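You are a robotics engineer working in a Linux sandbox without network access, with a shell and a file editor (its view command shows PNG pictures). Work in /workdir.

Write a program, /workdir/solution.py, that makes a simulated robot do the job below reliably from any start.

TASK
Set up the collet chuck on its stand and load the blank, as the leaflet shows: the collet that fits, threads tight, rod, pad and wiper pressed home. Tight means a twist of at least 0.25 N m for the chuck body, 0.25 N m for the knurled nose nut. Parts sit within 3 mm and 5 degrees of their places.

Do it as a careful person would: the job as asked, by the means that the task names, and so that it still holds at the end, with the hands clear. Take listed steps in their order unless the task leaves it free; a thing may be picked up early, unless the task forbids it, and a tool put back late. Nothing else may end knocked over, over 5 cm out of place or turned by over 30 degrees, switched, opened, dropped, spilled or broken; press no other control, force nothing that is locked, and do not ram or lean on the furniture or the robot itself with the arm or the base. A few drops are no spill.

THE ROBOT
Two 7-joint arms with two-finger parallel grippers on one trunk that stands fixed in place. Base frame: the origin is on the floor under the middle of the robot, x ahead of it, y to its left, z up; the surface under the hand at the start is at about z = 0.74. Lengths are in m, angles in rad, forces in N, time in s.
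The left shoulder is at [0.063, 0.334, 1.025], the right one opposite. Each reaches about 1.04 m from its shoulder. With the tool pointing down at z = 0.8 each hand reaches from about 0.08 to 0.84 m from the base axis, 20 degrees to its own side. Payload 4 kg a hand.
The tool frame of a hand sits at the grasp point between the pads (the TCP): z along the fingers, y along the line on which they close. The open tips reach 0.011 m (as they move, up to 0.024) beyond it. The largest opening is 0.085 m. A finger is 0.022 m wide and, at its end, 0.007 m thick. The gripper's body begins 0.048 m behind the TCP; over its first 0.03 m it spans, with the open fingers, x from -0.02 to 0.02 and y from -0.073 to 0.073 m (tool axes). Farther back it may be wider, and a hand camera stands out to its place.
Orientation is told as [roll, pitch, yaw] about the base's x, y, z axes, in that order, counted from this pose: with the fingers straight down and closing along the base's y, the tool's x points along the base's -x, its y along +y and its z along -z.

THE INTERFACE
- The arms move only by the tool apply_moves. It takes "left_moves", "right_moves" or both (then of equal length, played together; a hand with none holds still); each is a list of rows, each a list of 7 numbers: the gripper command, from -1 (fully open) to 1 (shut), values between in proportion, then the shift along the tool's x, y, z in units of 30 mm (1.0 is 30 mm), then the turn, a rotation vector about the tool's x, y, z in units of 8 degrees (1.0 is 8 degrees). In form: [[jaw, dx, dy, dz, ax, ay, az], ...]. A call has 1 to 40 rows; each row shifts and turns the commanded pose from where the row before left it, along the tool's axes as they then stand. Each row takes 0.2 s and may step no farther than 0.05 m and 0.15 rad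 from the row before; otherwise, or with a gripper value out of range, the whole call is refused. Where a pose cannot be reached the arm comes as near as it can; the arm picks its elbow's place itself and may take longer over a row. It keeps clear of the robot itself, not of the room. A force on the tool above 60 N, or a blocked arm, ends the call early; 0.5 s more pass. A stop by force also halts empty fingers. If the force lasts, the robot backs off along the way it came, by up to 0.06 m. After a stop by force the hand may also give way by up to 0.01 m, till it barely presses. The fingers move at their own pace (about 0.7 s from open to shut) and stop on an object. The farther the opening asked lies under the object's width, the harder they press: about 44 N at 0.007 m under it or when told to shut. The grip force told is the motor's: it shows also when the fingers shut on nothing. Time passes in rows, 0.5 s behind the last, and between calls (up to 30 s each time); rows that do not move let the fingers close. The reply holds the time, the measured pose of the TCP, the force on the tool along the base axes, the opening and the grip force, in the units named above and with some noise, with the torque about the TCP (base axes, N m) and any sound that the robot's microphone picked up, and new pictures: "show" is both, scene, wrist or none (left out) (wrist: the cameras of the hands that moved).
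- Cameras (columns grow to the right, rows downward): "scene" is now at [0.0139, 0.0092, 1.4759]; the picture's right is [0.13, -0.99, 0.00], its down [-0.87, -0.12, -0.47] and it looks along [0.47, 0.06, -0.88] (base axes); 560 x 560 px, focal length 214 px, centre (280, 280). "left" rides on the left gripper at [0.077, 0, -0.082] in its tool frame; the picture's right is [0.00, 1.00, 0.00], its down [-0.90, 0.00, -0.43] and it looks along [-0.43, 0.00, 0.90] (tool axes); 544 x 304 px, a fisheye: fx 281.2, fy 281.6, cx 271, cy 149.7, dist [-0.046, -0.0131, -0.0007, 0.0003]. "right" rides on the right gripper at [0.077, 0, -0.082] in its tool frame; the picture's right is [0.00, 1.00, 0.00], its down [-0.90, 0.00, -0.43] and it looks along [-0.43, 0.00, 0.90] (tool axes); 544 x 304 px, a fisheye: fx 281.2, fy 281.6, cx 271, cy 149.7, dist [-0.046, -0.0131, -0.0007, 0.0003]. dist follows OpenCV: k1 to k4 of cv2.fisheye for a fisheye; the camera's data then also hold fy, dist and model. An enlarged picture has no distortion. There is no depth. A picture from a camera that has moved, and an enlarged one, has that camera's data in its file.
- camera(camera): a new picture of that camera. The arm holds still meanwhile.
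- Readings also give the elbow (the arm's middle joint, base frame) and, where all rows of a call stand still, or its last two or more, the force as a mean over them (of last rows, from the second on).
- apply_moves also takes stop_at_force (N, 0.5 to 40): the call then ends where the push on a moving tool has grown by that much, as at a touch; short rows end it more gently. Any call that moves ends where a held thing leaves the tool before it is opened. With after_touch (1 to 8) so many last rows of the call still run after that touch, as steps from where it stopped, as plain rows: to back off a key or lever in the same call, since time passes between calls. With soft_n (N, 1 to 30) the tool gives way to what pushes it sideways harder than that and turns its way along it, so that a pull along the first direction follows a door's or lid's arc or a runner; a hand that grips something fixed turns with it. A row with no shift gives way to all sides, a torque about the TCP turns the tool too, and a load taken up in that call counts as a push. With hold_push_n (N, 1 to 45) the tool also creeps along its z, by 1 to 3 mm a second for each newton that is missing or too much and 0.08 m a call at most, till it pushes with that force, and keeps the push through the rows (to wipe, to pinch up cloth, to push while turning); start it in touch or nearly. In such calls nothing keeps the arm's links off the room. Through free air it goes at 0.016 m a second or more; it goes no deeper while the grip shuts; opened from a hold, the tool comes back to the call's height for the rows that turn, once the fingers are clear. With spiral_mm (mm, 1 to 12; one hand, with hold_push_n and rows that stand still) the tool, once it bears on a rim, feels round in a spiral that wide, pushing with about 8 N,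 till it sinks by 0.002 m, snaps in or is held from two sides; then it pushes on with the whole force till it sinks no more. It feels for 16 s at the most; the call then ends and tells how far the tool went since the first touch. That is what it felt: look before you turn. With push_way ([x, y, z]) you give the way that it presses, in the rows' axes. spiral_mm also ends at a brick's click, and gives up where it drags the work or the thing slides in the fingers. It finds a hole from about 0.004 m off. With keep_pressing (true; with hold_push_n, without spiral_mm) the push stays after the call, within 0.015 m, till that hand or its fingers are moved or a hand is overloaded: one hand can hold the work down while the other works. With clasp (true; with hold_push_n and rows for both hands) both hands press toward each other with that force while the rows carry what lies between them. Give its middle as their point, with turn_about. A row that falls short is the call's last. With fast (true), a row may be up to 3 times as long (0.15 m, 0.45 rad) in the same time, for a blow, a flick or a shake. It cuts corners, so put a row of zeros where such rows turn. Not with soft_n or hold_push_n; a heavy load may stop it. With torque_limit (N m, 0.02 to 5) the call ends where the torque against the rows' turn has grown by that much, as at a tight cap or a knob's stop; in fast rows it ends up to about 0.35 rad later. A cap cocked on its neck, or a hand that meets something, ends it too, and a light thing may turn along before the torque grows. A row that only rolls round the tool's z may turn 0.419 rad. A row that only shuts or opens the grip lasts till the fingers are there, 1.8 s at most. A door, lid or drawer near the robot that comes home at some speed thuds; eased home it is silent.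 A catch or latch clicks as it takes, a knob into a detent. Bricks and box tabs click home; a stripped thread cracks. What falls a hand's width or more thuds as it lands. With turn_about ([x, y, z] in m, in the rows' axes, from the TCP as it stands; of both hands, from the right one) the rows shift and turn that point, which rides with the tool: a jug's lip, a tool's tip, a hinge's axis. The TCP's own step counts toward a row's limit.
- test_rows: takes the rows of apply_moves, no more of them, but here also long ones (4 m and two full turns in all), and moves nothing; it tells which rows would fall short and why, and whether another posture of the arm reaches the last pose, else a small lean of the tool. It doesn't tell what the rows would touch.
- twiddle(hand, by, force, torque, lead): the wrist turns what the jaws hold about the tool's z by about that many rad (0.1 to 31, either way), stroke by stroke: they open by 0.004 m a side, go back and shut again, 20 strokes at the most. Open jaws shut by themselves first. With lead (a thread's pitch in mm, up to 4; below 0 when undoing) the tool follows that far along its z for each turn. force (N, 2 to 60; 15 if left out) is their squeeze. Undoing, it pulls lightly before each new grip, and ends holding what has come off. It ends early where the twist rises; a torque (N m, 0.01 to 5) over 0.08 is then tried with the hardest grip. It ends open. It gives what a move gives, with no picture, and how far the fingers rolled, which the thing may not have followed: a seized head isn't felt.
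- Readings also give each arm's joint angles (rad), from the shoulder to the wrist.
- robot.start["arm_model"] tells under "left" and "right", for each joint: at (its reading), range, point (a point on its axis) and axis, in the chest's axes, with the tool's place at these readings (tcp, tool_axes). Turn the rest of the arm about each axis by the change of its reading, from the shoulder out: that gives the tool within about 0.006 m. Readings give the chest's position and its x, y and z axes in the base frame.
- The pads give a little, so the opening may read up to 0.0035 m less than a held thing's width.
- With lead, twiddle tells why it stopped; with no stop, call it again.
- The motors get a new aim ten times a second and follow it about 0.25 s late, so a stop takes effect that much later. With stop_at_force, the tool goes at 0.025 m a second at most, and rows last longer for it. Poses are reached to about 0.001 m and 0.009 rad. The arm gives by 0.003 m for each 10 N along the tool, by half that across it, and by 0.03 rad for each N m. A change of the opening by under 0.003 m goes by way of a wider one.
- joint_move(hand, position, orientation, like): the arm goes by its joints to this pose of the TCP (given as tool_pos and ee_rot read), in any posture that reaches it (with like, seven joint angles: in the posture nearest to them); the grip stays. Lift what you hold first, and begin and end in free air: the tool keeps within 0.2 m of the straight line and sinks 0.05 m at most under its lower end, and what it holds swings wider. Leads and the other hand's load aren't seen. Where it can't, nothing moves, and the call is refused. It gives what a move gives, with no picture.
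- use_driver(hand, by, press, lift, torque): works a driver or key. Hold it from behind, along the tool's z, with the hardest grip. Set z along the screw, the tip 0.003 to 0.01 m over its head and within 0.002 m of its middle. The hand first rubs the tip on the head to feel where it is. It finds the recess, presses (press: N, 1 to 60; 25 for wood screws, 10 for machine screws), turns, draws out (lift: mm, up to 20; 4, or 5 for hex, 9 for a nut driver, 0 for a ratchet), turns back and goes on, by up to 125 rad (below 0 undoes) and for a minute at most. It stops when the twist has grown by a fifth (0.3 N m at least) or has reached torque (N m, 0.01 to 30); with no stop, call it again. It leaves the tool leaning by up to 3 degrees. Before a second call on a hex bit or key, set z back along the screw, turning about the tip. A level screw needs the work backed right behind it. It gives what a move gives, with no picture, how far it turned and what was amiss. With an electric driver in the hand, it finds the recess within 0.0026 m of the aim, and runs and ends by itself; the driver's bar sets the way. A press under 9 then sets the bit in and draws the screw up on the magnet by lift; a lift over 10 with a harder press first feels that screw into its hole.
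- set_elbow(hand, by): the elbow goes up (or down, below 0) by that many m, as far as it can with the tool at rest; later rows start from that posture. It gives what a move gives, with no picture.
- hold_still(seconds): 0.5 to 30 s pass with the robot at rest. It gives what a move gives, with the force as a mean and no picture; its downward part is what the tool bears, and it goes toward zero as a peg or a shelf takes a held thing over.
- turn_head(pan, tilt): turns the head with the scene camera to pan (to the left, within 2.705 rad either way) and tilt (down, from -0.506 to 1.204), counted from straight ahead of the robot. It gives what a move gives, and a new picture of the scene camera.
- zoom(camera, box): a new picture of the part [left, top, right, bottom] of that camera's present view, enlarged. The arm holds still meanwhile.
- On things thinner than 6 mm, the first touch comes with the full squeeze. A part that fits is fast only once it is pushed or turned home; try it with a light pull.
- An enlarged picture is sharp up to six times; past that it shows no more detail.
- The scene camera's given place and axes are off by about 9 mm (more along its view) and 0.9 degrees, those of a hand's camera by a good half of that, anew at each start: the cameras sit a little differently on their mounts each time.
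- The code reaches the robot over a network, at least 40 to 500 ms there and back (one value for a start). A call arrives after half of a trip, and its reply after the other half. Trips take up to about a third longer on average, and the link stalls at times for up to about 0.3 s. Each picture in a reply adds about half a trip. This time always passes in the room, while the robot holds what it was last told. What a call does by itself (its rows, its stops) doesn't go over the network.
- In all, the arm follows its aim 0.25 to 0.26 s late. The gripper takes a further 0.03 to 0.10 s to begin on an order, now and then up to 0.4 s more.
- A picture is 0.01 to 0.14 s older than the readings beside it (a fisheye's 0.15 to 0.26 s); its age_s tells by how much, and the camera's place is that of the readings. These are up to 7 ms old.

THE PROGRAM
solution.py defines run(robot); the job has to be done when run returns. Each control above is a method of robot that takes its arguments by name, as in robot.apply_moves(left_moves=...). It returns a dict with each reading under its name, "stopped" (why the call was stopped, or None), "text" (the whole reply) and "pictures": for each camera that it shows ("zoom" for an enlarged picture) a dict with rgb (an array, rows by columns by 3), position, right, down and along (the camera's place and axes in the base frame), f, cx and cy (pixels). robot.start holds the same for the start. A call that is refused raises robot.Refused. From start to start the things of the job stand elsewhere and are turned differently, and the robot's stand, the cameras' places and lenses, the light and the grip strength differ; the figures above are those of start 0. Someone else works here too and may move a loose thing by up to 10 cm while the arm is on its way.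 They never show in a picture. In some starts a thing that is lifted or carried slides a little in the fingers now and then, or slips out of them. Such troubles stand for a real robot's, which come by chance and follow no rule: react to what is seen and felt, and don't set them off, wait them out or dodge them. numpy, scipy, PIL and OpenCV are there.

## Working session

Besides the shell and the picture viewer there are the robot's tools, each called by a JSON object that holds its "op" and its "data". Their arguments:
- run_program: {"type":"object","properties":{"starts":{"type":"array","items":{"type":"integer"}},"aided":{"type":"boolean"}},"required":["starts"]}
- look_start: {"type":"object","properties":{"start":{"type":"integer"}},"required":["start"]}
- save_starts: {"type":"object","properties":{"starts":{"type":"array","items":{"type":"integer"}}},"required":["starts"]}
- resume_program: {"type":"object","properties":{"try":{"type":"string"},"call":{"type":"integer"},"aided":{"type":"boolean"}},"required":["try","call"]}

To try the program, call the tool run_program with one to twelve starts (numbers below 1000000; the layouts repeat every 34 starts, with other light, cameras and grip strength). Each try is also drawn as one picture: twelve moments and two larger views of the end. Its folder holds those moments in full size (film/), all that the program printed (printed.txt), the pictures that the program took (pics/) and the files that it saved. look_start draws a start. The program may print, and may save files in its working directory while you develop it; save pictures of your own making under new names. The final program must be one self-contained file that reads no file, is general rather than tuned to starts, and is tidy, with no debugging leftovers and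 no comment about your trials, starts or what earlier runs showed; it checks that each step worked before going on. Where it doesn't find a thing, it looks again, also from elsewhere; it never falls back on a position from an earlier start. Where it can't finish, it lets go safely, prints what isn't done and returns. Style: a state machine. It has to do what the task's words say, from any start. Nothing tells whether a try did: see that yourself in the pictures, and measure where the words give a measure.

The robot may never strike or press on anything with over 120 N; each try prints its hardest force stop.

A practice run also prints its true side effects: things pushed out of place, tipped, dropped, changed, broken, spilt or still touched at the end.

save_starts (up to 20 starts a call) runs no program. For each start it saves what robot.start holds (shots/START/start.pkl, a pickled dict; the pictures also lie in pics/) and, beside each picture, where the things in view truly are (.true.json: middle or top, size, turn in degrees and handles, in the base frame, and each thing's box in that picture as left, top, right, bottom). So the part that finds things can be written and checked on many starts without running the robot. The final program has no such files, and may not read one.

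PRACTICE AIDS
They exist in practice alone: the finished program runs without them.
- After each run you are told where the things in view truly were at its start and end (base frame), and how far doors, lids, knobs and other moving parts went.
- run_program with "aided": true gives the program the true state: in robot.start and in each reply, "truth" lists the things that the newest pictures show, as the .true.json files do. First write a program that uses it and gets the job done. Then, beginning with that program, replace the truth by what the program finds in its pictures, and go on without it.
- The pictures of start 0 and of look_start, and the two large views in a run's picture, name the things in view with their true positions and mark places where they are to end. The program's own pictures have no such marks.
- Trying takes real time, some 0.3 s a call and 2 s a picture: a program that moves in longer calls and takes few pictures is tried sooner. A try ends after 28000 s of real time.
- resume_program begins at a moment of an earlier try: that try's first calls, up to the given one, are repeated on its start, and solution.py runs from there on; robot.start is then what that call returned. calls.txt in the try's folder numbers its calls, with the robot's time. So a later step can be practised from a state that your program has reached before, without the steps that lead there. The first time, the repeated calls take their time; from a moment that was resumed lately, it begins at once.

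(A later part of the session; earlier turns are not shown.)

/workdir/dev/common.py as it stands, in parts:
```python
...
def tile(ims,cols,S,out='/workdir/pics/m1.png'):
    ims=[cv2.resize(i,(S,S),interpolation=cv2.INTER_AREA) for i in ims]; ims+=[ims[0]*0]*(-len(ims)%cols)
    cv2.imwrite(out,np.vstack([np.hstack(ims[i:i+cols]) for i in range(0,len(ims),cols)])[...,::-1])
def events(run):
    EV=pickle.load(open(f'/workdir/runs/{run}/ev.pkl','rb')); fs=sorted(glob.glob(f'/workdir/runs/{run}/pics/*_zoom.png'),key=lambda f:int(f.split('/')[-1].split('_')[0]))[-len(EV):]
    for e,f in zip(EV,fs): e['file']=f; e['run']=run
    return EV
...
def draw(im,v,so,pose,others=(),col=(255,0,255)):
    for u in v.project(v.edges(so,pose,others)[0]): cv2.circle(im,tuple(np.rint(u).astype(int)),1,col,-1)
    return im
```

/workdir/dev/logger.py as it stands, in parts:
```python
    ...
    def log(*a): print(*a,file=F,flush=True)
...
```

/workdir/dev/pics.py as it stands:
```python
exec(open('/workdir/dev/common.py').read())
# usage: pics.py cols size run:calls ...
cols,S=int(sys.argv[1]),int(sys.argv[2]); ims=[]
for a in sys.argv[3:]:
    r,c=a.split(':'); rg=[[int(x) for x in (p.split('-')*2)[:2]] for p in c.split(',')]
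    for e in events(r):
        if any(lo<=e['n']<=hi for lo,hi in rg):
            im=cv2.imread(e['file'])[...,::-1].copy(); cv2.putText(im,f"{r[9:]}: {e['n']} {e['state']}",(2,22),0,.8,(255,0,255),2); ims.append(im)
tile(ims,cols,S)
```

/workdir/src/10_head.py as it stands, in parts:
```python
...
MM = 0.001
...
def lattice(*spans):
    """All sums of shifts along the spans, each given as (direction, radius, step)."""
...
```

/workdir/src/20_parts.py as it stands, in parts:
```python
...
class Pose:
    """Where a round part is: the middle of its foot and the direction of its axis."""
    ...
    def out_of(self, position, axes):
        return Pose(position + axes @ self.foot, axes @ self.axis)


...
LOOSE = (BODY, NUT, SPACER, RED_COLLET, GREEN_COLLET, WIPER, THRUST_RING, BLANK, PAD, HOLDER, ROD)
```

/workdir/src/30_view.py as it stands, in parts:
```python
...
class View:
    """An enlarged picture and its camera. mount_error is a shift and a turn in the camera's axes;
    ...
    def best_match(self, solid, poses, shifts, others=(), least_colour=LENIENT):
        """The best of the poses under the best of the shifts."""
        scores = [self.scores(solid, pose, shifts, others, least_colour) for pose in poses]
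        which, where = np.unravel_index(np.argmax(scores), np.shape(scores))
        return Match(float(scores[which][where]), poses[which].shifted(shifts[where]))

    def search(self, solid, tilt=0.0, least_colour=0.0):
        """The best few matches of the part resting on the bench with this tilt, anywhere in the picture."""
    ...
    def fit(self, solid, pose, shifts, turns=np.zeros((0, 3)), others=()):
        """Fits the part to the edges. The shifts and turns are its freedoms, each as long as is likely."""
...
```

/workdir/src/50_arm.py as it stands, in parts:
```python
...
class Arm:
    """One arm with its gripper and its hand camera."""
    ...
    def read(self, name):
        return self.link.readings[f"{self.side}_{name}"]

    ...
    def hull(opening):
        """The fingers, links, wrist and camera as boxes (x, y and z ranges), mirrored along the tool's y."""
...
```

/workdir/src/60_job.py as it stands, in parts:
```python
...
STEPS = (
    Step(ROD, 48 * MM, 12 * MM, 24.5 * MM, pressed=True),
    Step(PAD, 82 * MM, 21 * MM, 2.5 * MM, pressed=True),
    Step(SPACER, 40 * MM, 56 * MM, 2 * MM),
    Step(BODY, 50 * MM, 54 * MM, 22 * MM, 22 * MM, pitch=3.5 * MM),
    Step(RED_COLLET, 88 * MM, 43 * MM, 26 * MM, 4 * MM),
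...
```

```bash
cd /workdir && cat > dev/a1.py <<'E'
import re,glob,sys,collections
import numpy as np
# per step: in-hand fits at INSPECT and ALIGN, snaps, forces in INSERT
for f in sorted(glob.glob(f'runs/{sys.argv[1]}_start*/log.txt'),key=lambda f:int(re.search(r'start(\d+)',f)[1])):
    st=None; out=[]; 
    rec=collections.OrderedDict()
    for l in open(f):
        m=re.match(r'== (\w+) (.*) \(call',l)
        if m: st,part=m[1],m[2].split()[-1] if m[2].strip() else ''; part=m[2].split()[-2] if part=='ring' else part; first=True; continue
        if st in('INSPECT','ALIGN') and ' fit ' in l and 'stand' not in l and first:
            first=False; m=re.search(r' (\d\.\d+) \[.*tool \[(.*?)\]',l); rec.setdefault(part,[]).append((st,float(m[1]),np.array(m[2].split(),float)))
        if 'snap' in l: rec.setdefault(part,[]).append(('snap',st,float(re.search(r'F \[(.*?)\]',l)[1].split()[2])))
    s=''
    for p,v in rec.items():
        fits=[x for x in v if x[0]!='snap']; d=[np.abs(b[2]-a[2]).max() for a,b in zip(fits,fits[1:]) if b[0]=='ALIGN']
        s+=f" {p[:4]}:{min(x[1] for x in fits):.2f}/{max(d,default=0):.1f}"+''.join(f"/S{x[1][0]}{x[2]:.0f}" for x in v if x[0]=='snap')
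    print(re.search(r'start(\d+)',f)[1],s)
E
python3 dev/a1.py 011; python3 dev/pics.py 4 400 011_start6:391,355-365 011_start1:212,225 011_start3:36-42; grep -n "fit" runs/011_start3/log.txt | sed -n 9,18p | cut -c1-160
```

```text
1  rod:0.65/0.2/SI1 pad:0.84/0.6/SI7/SI7 spac:0.87/0.5 body:0.73/0.4 coll:0.62/0.4 blan:0.23/0.5/SI7
2  rod:0.66/0.3/SI-1 pad:0.89/0.0
3  rod:0.40/8.4/SI7 pad:0.44/0.0
4 
5  rod:0.65/0.4/SI9 pad:0.80/0.3/SI6 spac:0.86/3.2 body:0.71/0.8 coll:0.60/0.2 blan:0.85/0.2 thru:0.86/0.8 nut:0.80/0.4 wipe:0.77/0.3/SI20
6  rod:0.65/0.4/SI7 pad:0.76/0.3/SI6 spac:0.86/0.4 body:0.60/1.6 coll:0.41/2.3
7  rod:0.72/0.0
8  rod:0.72/0.4/SI0 pad:0.83/0.5/SI5/SI6/SI4 spac:0.87/0.1 body:0.59/0.2 coll:0.59/0.3 blan:0.77/0.3 thru:0.85/0.2 nut:0.76/0.2 wipe:0.82/0.7/SI8
9  rod:0.67/1.7/SI8 pad:0.79/0.3/SI4 spac:0.85/0.4 body:0.73/1.4 coll:0.64/0.5 blan:0.84/0.1 thru:0.85/0.3 nut:0.73/0.2 wipe:0.75/0.4/SI9
10  rod:0.69/0.8/SI0 pad:0.82/1.3/SI6/SI5 spac:0.88/0.7 body:0.57/2.6 coll:0.64/0.4 blan:0.74/2.4/SI8 thru:0.83/0.7 nut:0.40/0.4 wipe:0.74/0.7/SI-1
11  rod:0.66/0.2/SI7 pad:0.72/0.3/SI5 spac:0.83/0.4
12  rod:0.65/0.2/SI8 pad:0.85/0.7/SI6 spac:0.86/0.5 body:0.66/0.5 coll:0.57/0.2 blan:0.82/0.2 thru:0.83/0.7 nut:0.68/0.2 wipe:0.77/0.4/SI-0
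30:    @32 fit stop rod 0.81 [625.7 169.6  22.3] tilt 0.0 tool [ 1.1  0.4 97.8] | T [627. 171.  22.] tilt 0 yaw -65.0
32:    @34 fit stop rod 0.79 [625.8 169.7  22.5] tilt 0.0 tool [ 0.1 -1.9 59.3] | T [627. 171.  22.] tilt 0 yaw -65.0
39:    @40 fit stop rod 0.69 [626.2 168.1  42.7] tilt 0.1 tool [ 0.4  1.2 48.8] | T [627. 169.  42.] tilt 1 yaw -65.0
40:    @40 fit stop rod 0.55 [621.2 169.   38.5] tilt 3.6 tool [-6.2  1.1 53. ] | T [627. 169.  42.] tilt 1 yaw -65.0
43:    @42 fit stop rod 0.4 [586.5  12.7  92.3] tilt 0.2 tool [-7.6  0.8 57.2] | T [595.  10. 101.] tilt 1 yaw -80.0
44:    @42 fit stop rod 0.45 [588.8  11.5  91. ] tilt 16.8 tool [ 1.3  0.8 57.6] | T [595.  10. 101.] tilt 1 yaw -80.0
49:    @44 fit stop rod 0.66 [593.2  10.1 106.5] tilt 0.2 tool [ 0.5  1.3 48.9] | T [595.  11. 107.] tilt 1 yaw -80.0
50:    @44 fit stop rod 0.49 [586.5  13.5  99.7] tilt 4.0 tool [-8.6  1.1 55.6] | T [595.  11. 107.] tilt 1 yaw -80.0
53:    @46 fit stop rod 0.62 [592.7   9.6 103.4] tilt 0.2 tool [ 0.1  1.3 48.9] | T [594.  10. 104.] tilt 1 yaw -80.0
54:    @46 fit stop rod 0.37 [588.6  12.2 101.5] tilt 8.2 tool [-7.8  0.6 50.5] | T [594.  10. 104.] tilt 1 yaw -80.0
```

View /workdir/pics/m1.png

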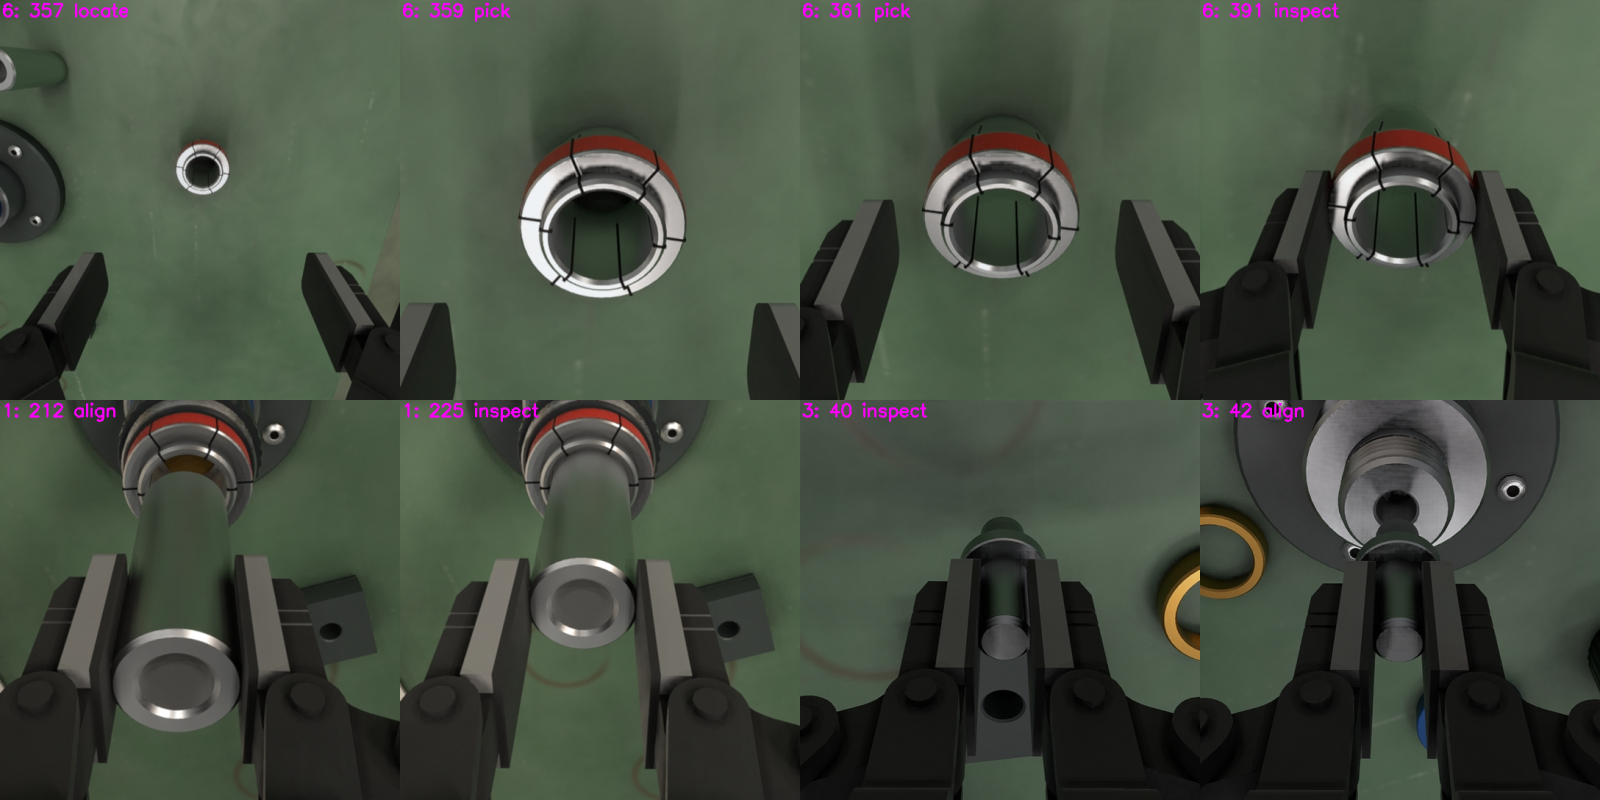

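```bash
cd /workdir && cat >> dev/common.py <<'E'
def view_of(e):
    pic=dict(e['pic']); pic['rgb']=cv2.imread(e['file'])[...,::-1].copy(); p,A=e['pose']
    scr=[] if e['cam']=='scene' else [p+np.array(list(product(*box)))*[1,side,1]@A.T for box in Arm.hull(e['width'])[:4] for side in(-1,1)]
    v=View(pic,e['mount'],scr); v.rgb=pic['rgb']; return v
def truth_of(e,name=None):
    name=name or e['part']; return next(t for n,t in e['truth'].items() if n.endswith(name))
SOL={s.name:s for s in LOOSE}; STEP={s.solid.name:s for s in STEPS}
E
cat > dev/a2.py <<'E'
exec(open('/workdir/dev/common.py').read())
for s in (1,2,3,5,6,7,8,9,10,11,12):
    last=None; out=''
    for e in events(f'011_start{s}'):
        if 'look_at_held' in e['why']:
            t=truth_of(e); c=(np.array(t['centre'])-e['pose'][0])@e['pose'][1]*1000
            if last and last[0]==e['part'] and e['state']=='align' and np.abs(c-last[1]).max()>1.5: out+=f" {e['part']} {e['n']} {c-last[1]} tilt {t['tilt']}"
            last=e['part'],c
    print(s,out)
e=events('011_start7')[-1]; print(truth_of(e))
ims=[]
for r,n in (('011_start6',391),('011_start3',42),('011_start10',None),('011_start8',None)):
    EV=events(r)
    e=next(e for e in EV if e['n']==n) if n else next(e for e in EV if 'look_at_held' in e['why'] and e['state']=='align' and e['part']==('knurled nose nut' if '10' in r else 'chuck body'))
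    v=view_of(e); so=SOL[e['part']]; pose=Pose(*e['held']).out_of(*e['pose'])
    m=v.fit(so,pose,np.eye(3)*MM); print(e['n'],m.score,v.best_match(so,[pose],lattice()).score,v.size)
    ims.append(draw(v.rgb,v,so,m.pose))
tile(ims,2,640)
E
python3 dev/a2.py; grep -n "nose nut" runs/011_start10/log.txt | cut -c1-150
```

```text
1 
2 
3 
5  blue spacer ring 97 [-0.43  0.22  3.4 ] tilt 0
6 
7 
8 
9  stop rod 40 [-0.38  1.02  1.7 ] tilt 0
10 
11 
12 
{'name': 'stop rod', 'centre': [0.504, -0.074, 0.75], 'size': [0.022, 0.022, 0.044], 'yaw': 112.0, 'tilt': 103, 'foot_top_z': [0.731, 0.77]}
391 0.5500810703638432 0.4653539049171039 [544 544]
42 0.6186639493904784 0.4965228327315207 [544 544]
317 0.7733913796555628 0.7337994185264723 [544 544]
170 0.6254428717245474 0.5830489341568378 [544 544]
356:== LOCATE knurled nose nut (call 284) cpu 45
359:== PICK knurled nose nut (call 287) cpu 48
361:    @289 fit d nose nut 0.78 [683.1 -86.2  17.6] tilt 0.0 tool [-0.5 -0.3 74.2] | T [683. -87.  18.] tilt 0 yaw -14.0
363:    @291 fit d nose nut 0.77 [682.9 -86.3  17.8] tilt 0.0 tool [ 1.8  0.1 36.6] | T [683. -87.  18.] tilt 0 yaw -14.0
367:== INSPECT knurled nose nut (call 294) cpu 50
369:    @296 fit d nose nut 0.4 [685.3 -86.3  23.5] tilt 0.1 tool [ 2.1 -0.4 41.4] | T [683. -86.  18.] tilt 0 yaw -13.0
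370:    @296 fit d nose nut 0.59 [687.1 -87.4  22.5] tilt 4.2 tool [ 5.5 -0.3 42.4] | T [683. -86.  18.] tilt 0 yaw -13.0
371:== SET_DOWN knurled nose nut (call 296) cpu 50
376:== LOCATE knurled nose nut (call 300) cpu 51
378:== PICK knurled nose nut (call 302) cpu 52
380:    @304 fit d nose nut 0.82 [415.4 -59.   17.4] tilt 0.0 tool [ 0.5  1.5 76.3] | T [415. -59.  18.] tilt 0 yaw 9.0
382:    @306 fit d nose nut 0.81 [415.3 -58.9  17.7] tilt 0.0 tool [ 0.7 -0.4 37.1] | T [415. -59.  18.] tilt 0 yaw 9.0
390:== INSPECT knurled nose nut (call 313) cpu 54
392:    @315 fit d nose nut 0.74 [415.  -58.1  36.8] tilt 0.0 tool [ 0.6 -0.4 27.3] | T [415. -58.  37.] tilt 0 yaw 9.0
393:    @315 fit d nose nut 0.75 [414.8 -58.   36.6] tilt 0.4 tool [ 0.2 -0.4 27.5] | T [415. -58.  37.] tilt 0 yaw 9.0
394:== ALIGN knurled nose nut (call 315) cpu 54
396:    @317 fit d nose nut 0.78 [594.3 -39.2 201.7] tilt 0.3 tool [ 0.4 -0.8 27.7] | T [594. -40. 202.] tilt 0 yaw 0.0
397:    @317 fit d nose nut 0.78 [594.  -39.1 201.5] tilt 0.4 tool [ 0.  -0.8 27.9] | T [594. -40. 202.] tilt 0 yaw 0.0
404:== INSERT knurled nose nut (call 323) cpu 55
414:== SCREW knurled nose nut (call 332) cpu 55
424:== VERIFY knurled nose nut (call 341) cpu 55
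426:    @343 fit d nose nut 0.71 [595.  -39.6 121. ] tilt 0.0 tool [  0.3  -0.3 105.3] | T [595. -40. 121.] tilt 0 yaw -28.0
427:== NEXT_STEP knurled nose nut (call 343) cpu 55
```

View /workdir/pics/m1.png

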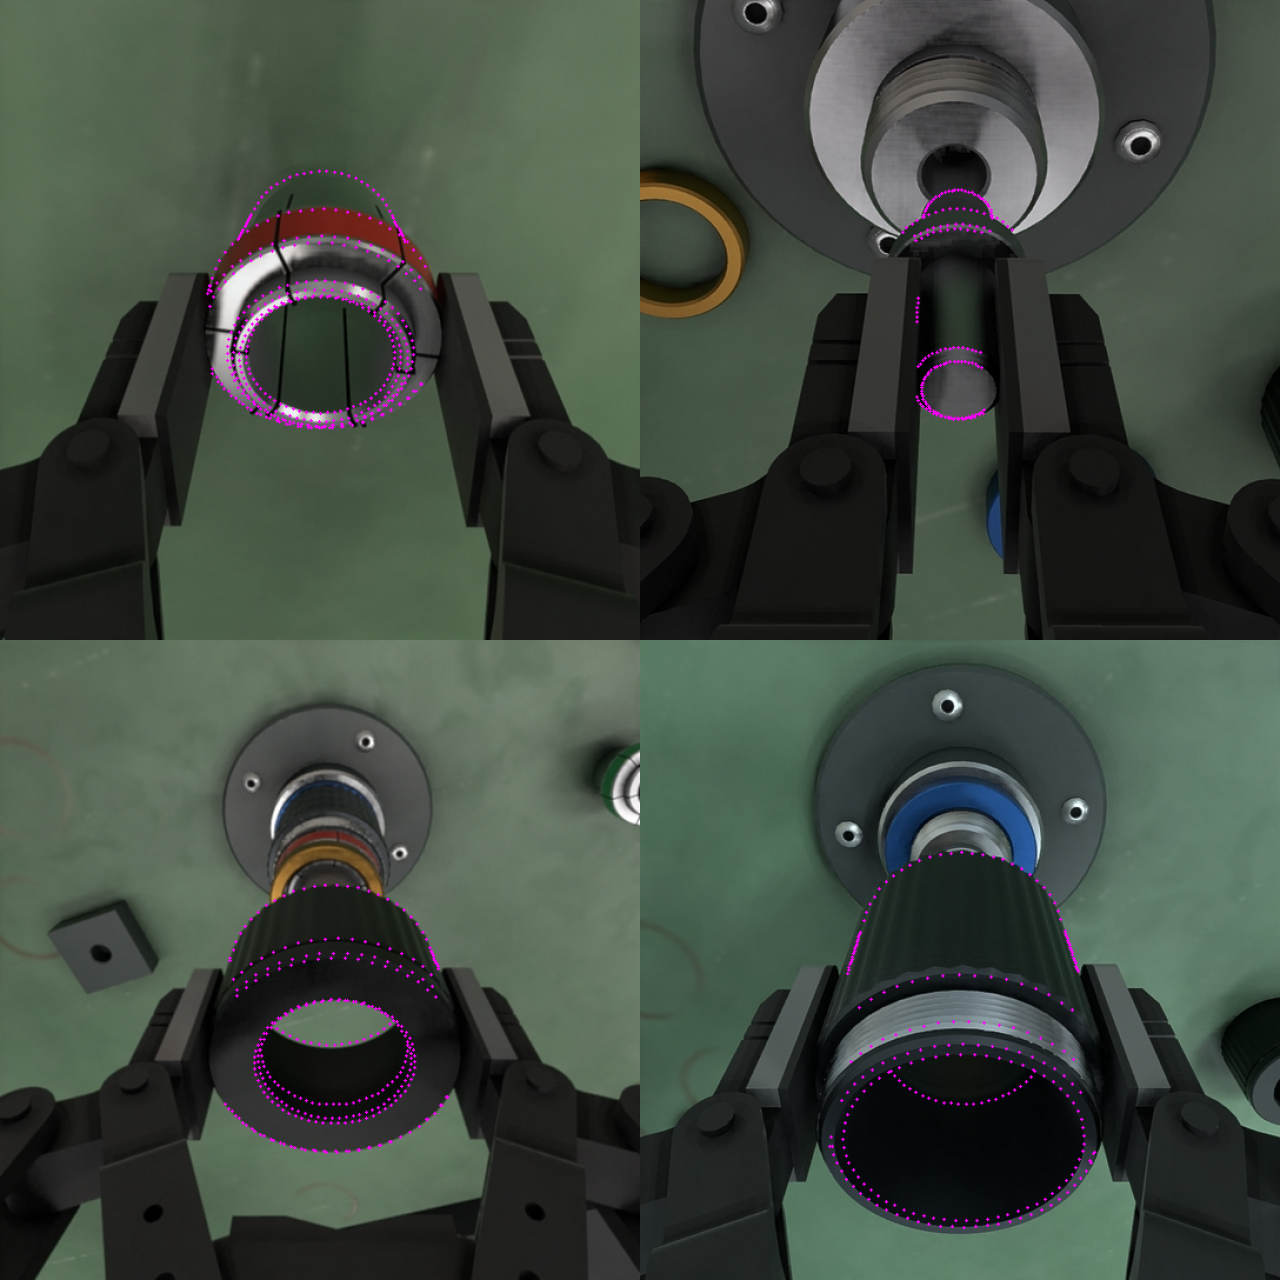

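```bash
cd /workdir && sed -n 364,376p runs/011_start10/log.txt | cut -c1-170; echo; sed -n 163,198p runs/011_start11/log.txt | cut -c1-190; echo; sed -n 222,243p runs/011_start12/log.txt | cut -c1-190; python3 dev/pics.py 3 400 011_start10:291-302
```

```text
  #292 597.1 r apply2 p [682.7 -87.5  29. ] spin 4.0 lean 0.007 F [-0.2  0.1  0.1] w 74.4
  #293 598.3 r apply2 p [682.8 -86.3  27.9] spin 4.0 lean 0.002 F [ 0.2 -0.3  0.5] w 74.4
  #294 600.2 r apply1 p [682.7 -86.3  27.8] spin 4.0 lean 0.002 F [-0.8 -0.8  0.5] w 57.8
== INSPECT knurled nose nut (call 294) cpu 50
  #295 602.0 r apply3 p [683.3 -85.5  47.4] spin 4.0 lean 0.003 F [-1.1  0.3  2.7] w 56.7
    @296 fit d nose nut 0.4 [685.3 -86.3  23.5] tilt 0.1 tool [ 2.1 -0.4 41.4] | T [683. -86.  18.] tilt 0 yaw -13.0
    @296 fit d nose nut 0.59 [687.1 -87.4  22.5] tilt 4.2 tool [ 5.5 -0.3 42.4] | T [683. -86.  18.] tilt 0 yaw -13.0
== SET_DOWN knurled nose nut (call 296) cpu 50
  #297 610.3 r apply32 p [416.5 -58.9  55.9] spin 3.9 lean 0.075 F [ 1.2  0.3 -2.7] w 56.7 J [ 0.8  0.7  0.2  1.8 -0.3  0.8 -0.5]
  #298 612.1 r apply7 stop_at_f=5 p [417.1 -59.4  47.5] spin 3.9 lean 0.075 F [ 0.3  0.2 -2.2] w 56.7 stopped in row 5 (right hand): the force on the tool changed by as m
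  #299 613.3 r apply1 p [417.1 -60.3  47.9] spin 3.9 lean 0.075 F [-0.4 -0.2 -0.6] w 74.6
  #300 615.1 r apply5 p [418.5 -60.   98.4] spin 3.9 lean 0.075 F [0.5 0.  0.8] w 74.6
== LOCATE knurled nose nut (call 300) cpu 51

  #136 251.7 l apply3 p [480.7 288.   41.9] spin 3.0 lean 0.005 F [-0.8  0.6 -0.4] w 55.4
    @137 fit pacer ring 0.89 [480.6 288.7  25.3] tilt 0.0 tool [-0.  -0.5 21.6] | T [480. 288.  25.] tilt 0 yaw 82.0
    @137 fit pacer ring 0.89 [480.6 288.7  25.2] tilt 0.0 tool [-0.  -0.5 21.7] | T [480. 288.  25.] tilt 0 yaw 82.0
== ALIGN blue spacer ring (call 137) cpu 64
  #138 257.3 l apply22 p [595.   10.3 135.4] spin 3.0 lean 0.005 F [0.9 0.5 0.3] w 55.4 J [ 0.6  0.9  0.2  1.  -0.1  1.2 -0. ]
    @139 fit pacer ring 0.87 [595.   11.1 118.9] tilt 0.4 tool [-0.4 -0.7 21.5] | T [595.  11. 119.] tilt 0 yaw 57.0
    @139 fit pacer ring 0.87 [595.1  11.1 119. ] tilt 0.6 tool [-0.3 -0.7 21.4] | T [595.  11. 119.] tilt 0 yaw 57.0
    @140 fit stand 0.62 [595.4  10.3  -0.1] tilt 0.0 tool [ -0.3   0.1 135.5] 
  #141 259.5 l apply3 p [596.6   9.3 120. ] spin 3.0 lean 0.007 F [ 0.3  0.3 -0.6] w 55.4
  #142 260.6 l apply2 p [595.4   9.5 121.2] spin 3.0 lean 0.007 F [0.8 0.3 0.2] w 55.4
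== INSERT blue spacer ring (call 142) cpu 65
  #143 261.9 l apply3 stop_at_f=10 p [595.7   9.5 112. ] spin 3.0 lean 0.007 F [-1.1  0.5  0.1] w 55.4
  #144 263.2 l apply3 stop_at_f=10 p [595.5   9.3 104.5] spin 3.0 lean 0.007 F [ 0.2 -0.3  0.2] w 55.4
  #145 264.5 l apply3 stop_at_f=10 p [595.7   9.5  96.8] spin 3.0 lean 0.007 F [ 0.5 -0.4 -0.6] w 55.4
  #146 265.8 l apply3 stop_at_f=10 p [595.5   9.5  88.6] spin 3.0 lean 0.009 F [ 0.8  0.5 -0.2] w 55.4
  #147 267.1 l apply3 stop_at_f=10 p [596.1   9.2  80.6] spin 3.0 lean 0.007 F [-1.5 -0.9 -0.1] w 55.4
  #148 268.4 l apply3 stop_at_f=10 p [594.8   9.8  71.9] spin 3.0 lean 0.007 F [ 0.5 -1.  -1.6] w 55.4
  #149 269.7 l apply3 stop_at_f=10 p [595.5   9.1  66.5] spin 3.0 lean 0.004 F [-1.4  1.4  4.8] w 55.4
  #150 271.2 l apply3 stop_at_f=10 p [595.7   9.1  66.4] spin 3.0 lean 0.007 F [0.3 1.1 0.8] w 55.4 stopped in row 3 (left hand): the force on the tool changed by as much as was asked; the c
  #151 272.7 l apply3 stop_at_f=10 p [595.7   9.2  66.3] spin 3.0 lean 0.005 F [-1.2  0.1  0.9] w 55.4 stopped in row 3 (left hand): the force on the tool changed by as much as was asked; th
  #152 280.2 l apply3 hold_push=10 p [594.8   9.8  66. ] spin 3.0 lean 0.022 F [-0.1  0.4  0.4] w 55.4 the left tool went since the first touch: [-0.0011, 0.0008, -0.0003] stopped in row 3 (
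  #153 281.6 l apply3 stop_at_f=10 p [595.2   9.5  66. ] spin 3.0 lean 0.022 F [-0.2  0.4  0.4] w 55.4 stopped in row 3 (left hand): the force on the tool changed by as much as was asked; th
  #154 283.1 l apply3 stop_at_f=10 p [595.2   9.5  66.1] spin 3.0 lean 0.022 F [ 0.1 -0.3  0.5] w 55.4 stopped in row 3 (left hand): the force on the tool changed by as much as was asked; th
  #155 284.6 l apply3 stop_at_f=10 p [595.    9.4  66.1] spin 3.0 lean 0.022 F [-0.3 -0.6  0.5] w 55.4 stopped in row 3 (left hand): the force on the tool changed by as much as was asked; th
  #156 291.7 l apply3 hold_push=10 p [594.5  10.5  66. ] spin 3.1 lean 0.040 F [-0.6  0.2 -1. ] w 55.4 the left tool went since the first touch: [-0.0008, 0.0012, -0.0002] stopped in row 3 (
  #157 293.2 l apply3 stop_at_f=10 p [594.5   9.4  66. ] spin 3.1 lean 0.040 F [0.2 0.6 0.4] w 55.4 stopped in row 3 (left hand): the force on the tool changed by as much as was asked; the c
  #158 294.7 l apply3 stop_at_f=10 p [595.    9.4  66. ] spin 3.1 lean 0.040 F [-1.   1.3  0.9] w 55.4 stopped in row 3 (left hand): the force on the tool changed by as much as was asked; th
!! TROUBLE the blue spacer ring does not go down | T [595.  10.  45.] tilt 0 yaw 54.0
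== RECOVER blue spacer ring (call 158) cpu 65
== INSPECT blue spacer ring (call 158) cpu 65
  #159 297.2 l apply9 p [594.2  10.1 138.1] spin 3.1 lean 0.040 F [0.2 0.2 0.3] w 55.4
    @160 fit pacer ring 0.83 [595.6  10.2 119.1] tilt 2.4 tool [ 0.4 -0.6 24. ] | T [594.  10. 117.] tilt 0 yaw 54.0
    @160 fit pacer ring 0.88 [594.7  10.6 117.5] tilt 0.1 tool [-0.9 -0.6 25.6] | T [594.  10. 117.] tilt 0 yaw 54.0
== ALIGN blue spacer ring (call 160) cpu 65
  #161 299.9 l apply6 p [596.1   9.4 139.6] spin 3.1 lean 0.040 F [ 0.2  0.1 -1.1] w 0.0 stopped in row 6 (left hand): the held thing left the tool; the commanded pose is now the measured on
!! TROUBLE the left hand did not arrive: stopped in row 6 (left hand): the held thing left the tool; the commanded pose is now the measured one | T [594.   5.  60.] tilt 34 yaw 44.0

== ALIGN red band collet (call 181) cpu 42
  #182 388.8 r apply21 p [594.6  10.3 176.9] spin 4.0 lean 0.005 F [-0.2 -0.7 -1.6] w 42.9 J [ 0.7  0.9  0.2  0.9 -0.2  1.4 -0.7]
    @183 fit and collet 0.57 [594.6  10.3 149.4] tilt 0.1 tool [-0.1 -0.2 48. ] | T [594.  10. 148.] tilt 0 yaw -109.0
    @183 fit and collet 0.56 [593.4  10.6 148.6] tilt 2.4 tool [-2.2 -0.2 48.8] | T [594.  10. 148.] tilt 0 yaw -109.0
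    @184 fit stand 0.67 [594.1   9.8  -0.4] tilt 0.0 tool [ -0.7  -0.2 177.3] 
  #185 390.8 r apply3 p [595.3   9.2 162. ] spin 4.0 lean 0.005 F [ 0.3 -0.6 -1.7] w 42.1
  #186 391.8 r apply2 p [594.   10.3 163.6] spin 4.0 lean 0.005 F [ 0.6  0.4 -2.1] w 42.1
  #187 392.8 r apply2 p [594.    9.2 163.2] spin 4.0 lean 0.005 F [-0.1 -1.2 -1.7] w 42.1
== INSERT red band collet (call 187) cpu 43
  #188 394.0 r apply3 stop_at_f=10 p [593.9  10.4 154.4] spin 4.0 lean 0.005 F [ 0.6  0.4 -2. ] w 42.1
  #189 395.2 r apply3 stop_at_f=10 p [593.8   9.4 145.9] spin 4.0 lean 0.004 F [ 1.8  0.7 -2.2] w 42.1
  #190 396.4 r apply3 stop_at_f=10 p [594.5   9.6 142.4] spin 4.0 lean 0.004 F [ 0.3 -0.9  4.9] w 42.1
  #191 397.8 r apply3 stop_at_f=10 p [594.7   9.6 142.4] spin 4.0 lean 0.004 F [0.6 0.6 0.5] w 42.1 stopped in row 3 (right hand): the force on the tool changed by as much as was asked; the 
  #192 399.2 r apply3 stop_at_f=10 p [594.7   9.6 142.3] spin 4.0 lean 0.004 F [ 0.9  1.1 -0.1] w 42.1 stopped in row 3 (right hand): the force on the tool changed by as much as was asked; t
  #193 406.8 r apply3 hold_push=10 p [595.7  10.7 142.4] spin 4.0 lean 0.014 F [-1.3 -0.9  1.6] w 42.1 the right tool went since the first touch: [0.0011, 0.0011, 0.0001] stopped in row 3 (r
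  #194 408.3 r apply3 stop_at_f=10 p [595.5  10.5 142.1] spin 4.0 lean 0.005 F [ 0.  -1.2  0.7] w 42.1 stopped in row 3 (right hand): the force on the tool changed by as much as was asked; t
  #195 409.8 r apply3 stop_at_f=10 p [595.3  10.4 142.1] spin 4.0 lean 0.005 F [ 0.4 -0.5  0. ] w 42.1 stopped in row 3 (right hand): the force on the tool changed by as much as was asked; t
  #196 411.3 r apply3 stop_at_f=10 p [595.3  10.4 142. ] spin 4.0 lean 0.004 F [0.  1.  0.3] w 42.1 stopped in row 3 (right hand): the force on the tool changed by as much as was asked; the 
  #197 425.6 r apply3 hold_push=10 p [595.3  10.8 141.9] spin 3.9 lean 0.007 F [ 0.5 -0.9  0.1] w 42.1 the right tool went since the first touch: [0.0003, 0.0002, -0.0004] stopped in row 3 (
  #198 427.1 r apply3 stop_at_f=10 p [595.2  10.6 141.7] spin 3.9 lean 0.004 F [ 0.5 -1.4  0.8] w 42.1 stopped in row 3 (right hand): the force on the tool changed by as much as was asked; t
  #199 428.6 r apply3 stop_at_f=10 p [595.   10.4 141.6] spin 3.9 lean 0.008 F [1.1 0.3 0.6] w 42.1 stopped in row 3 (right hand): the force on the tool changed by as much as was asked; the 
!! TROUBLE the red band collet does not go down | T [595.  10. 108.] tilt 0 yaw -110.0
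```

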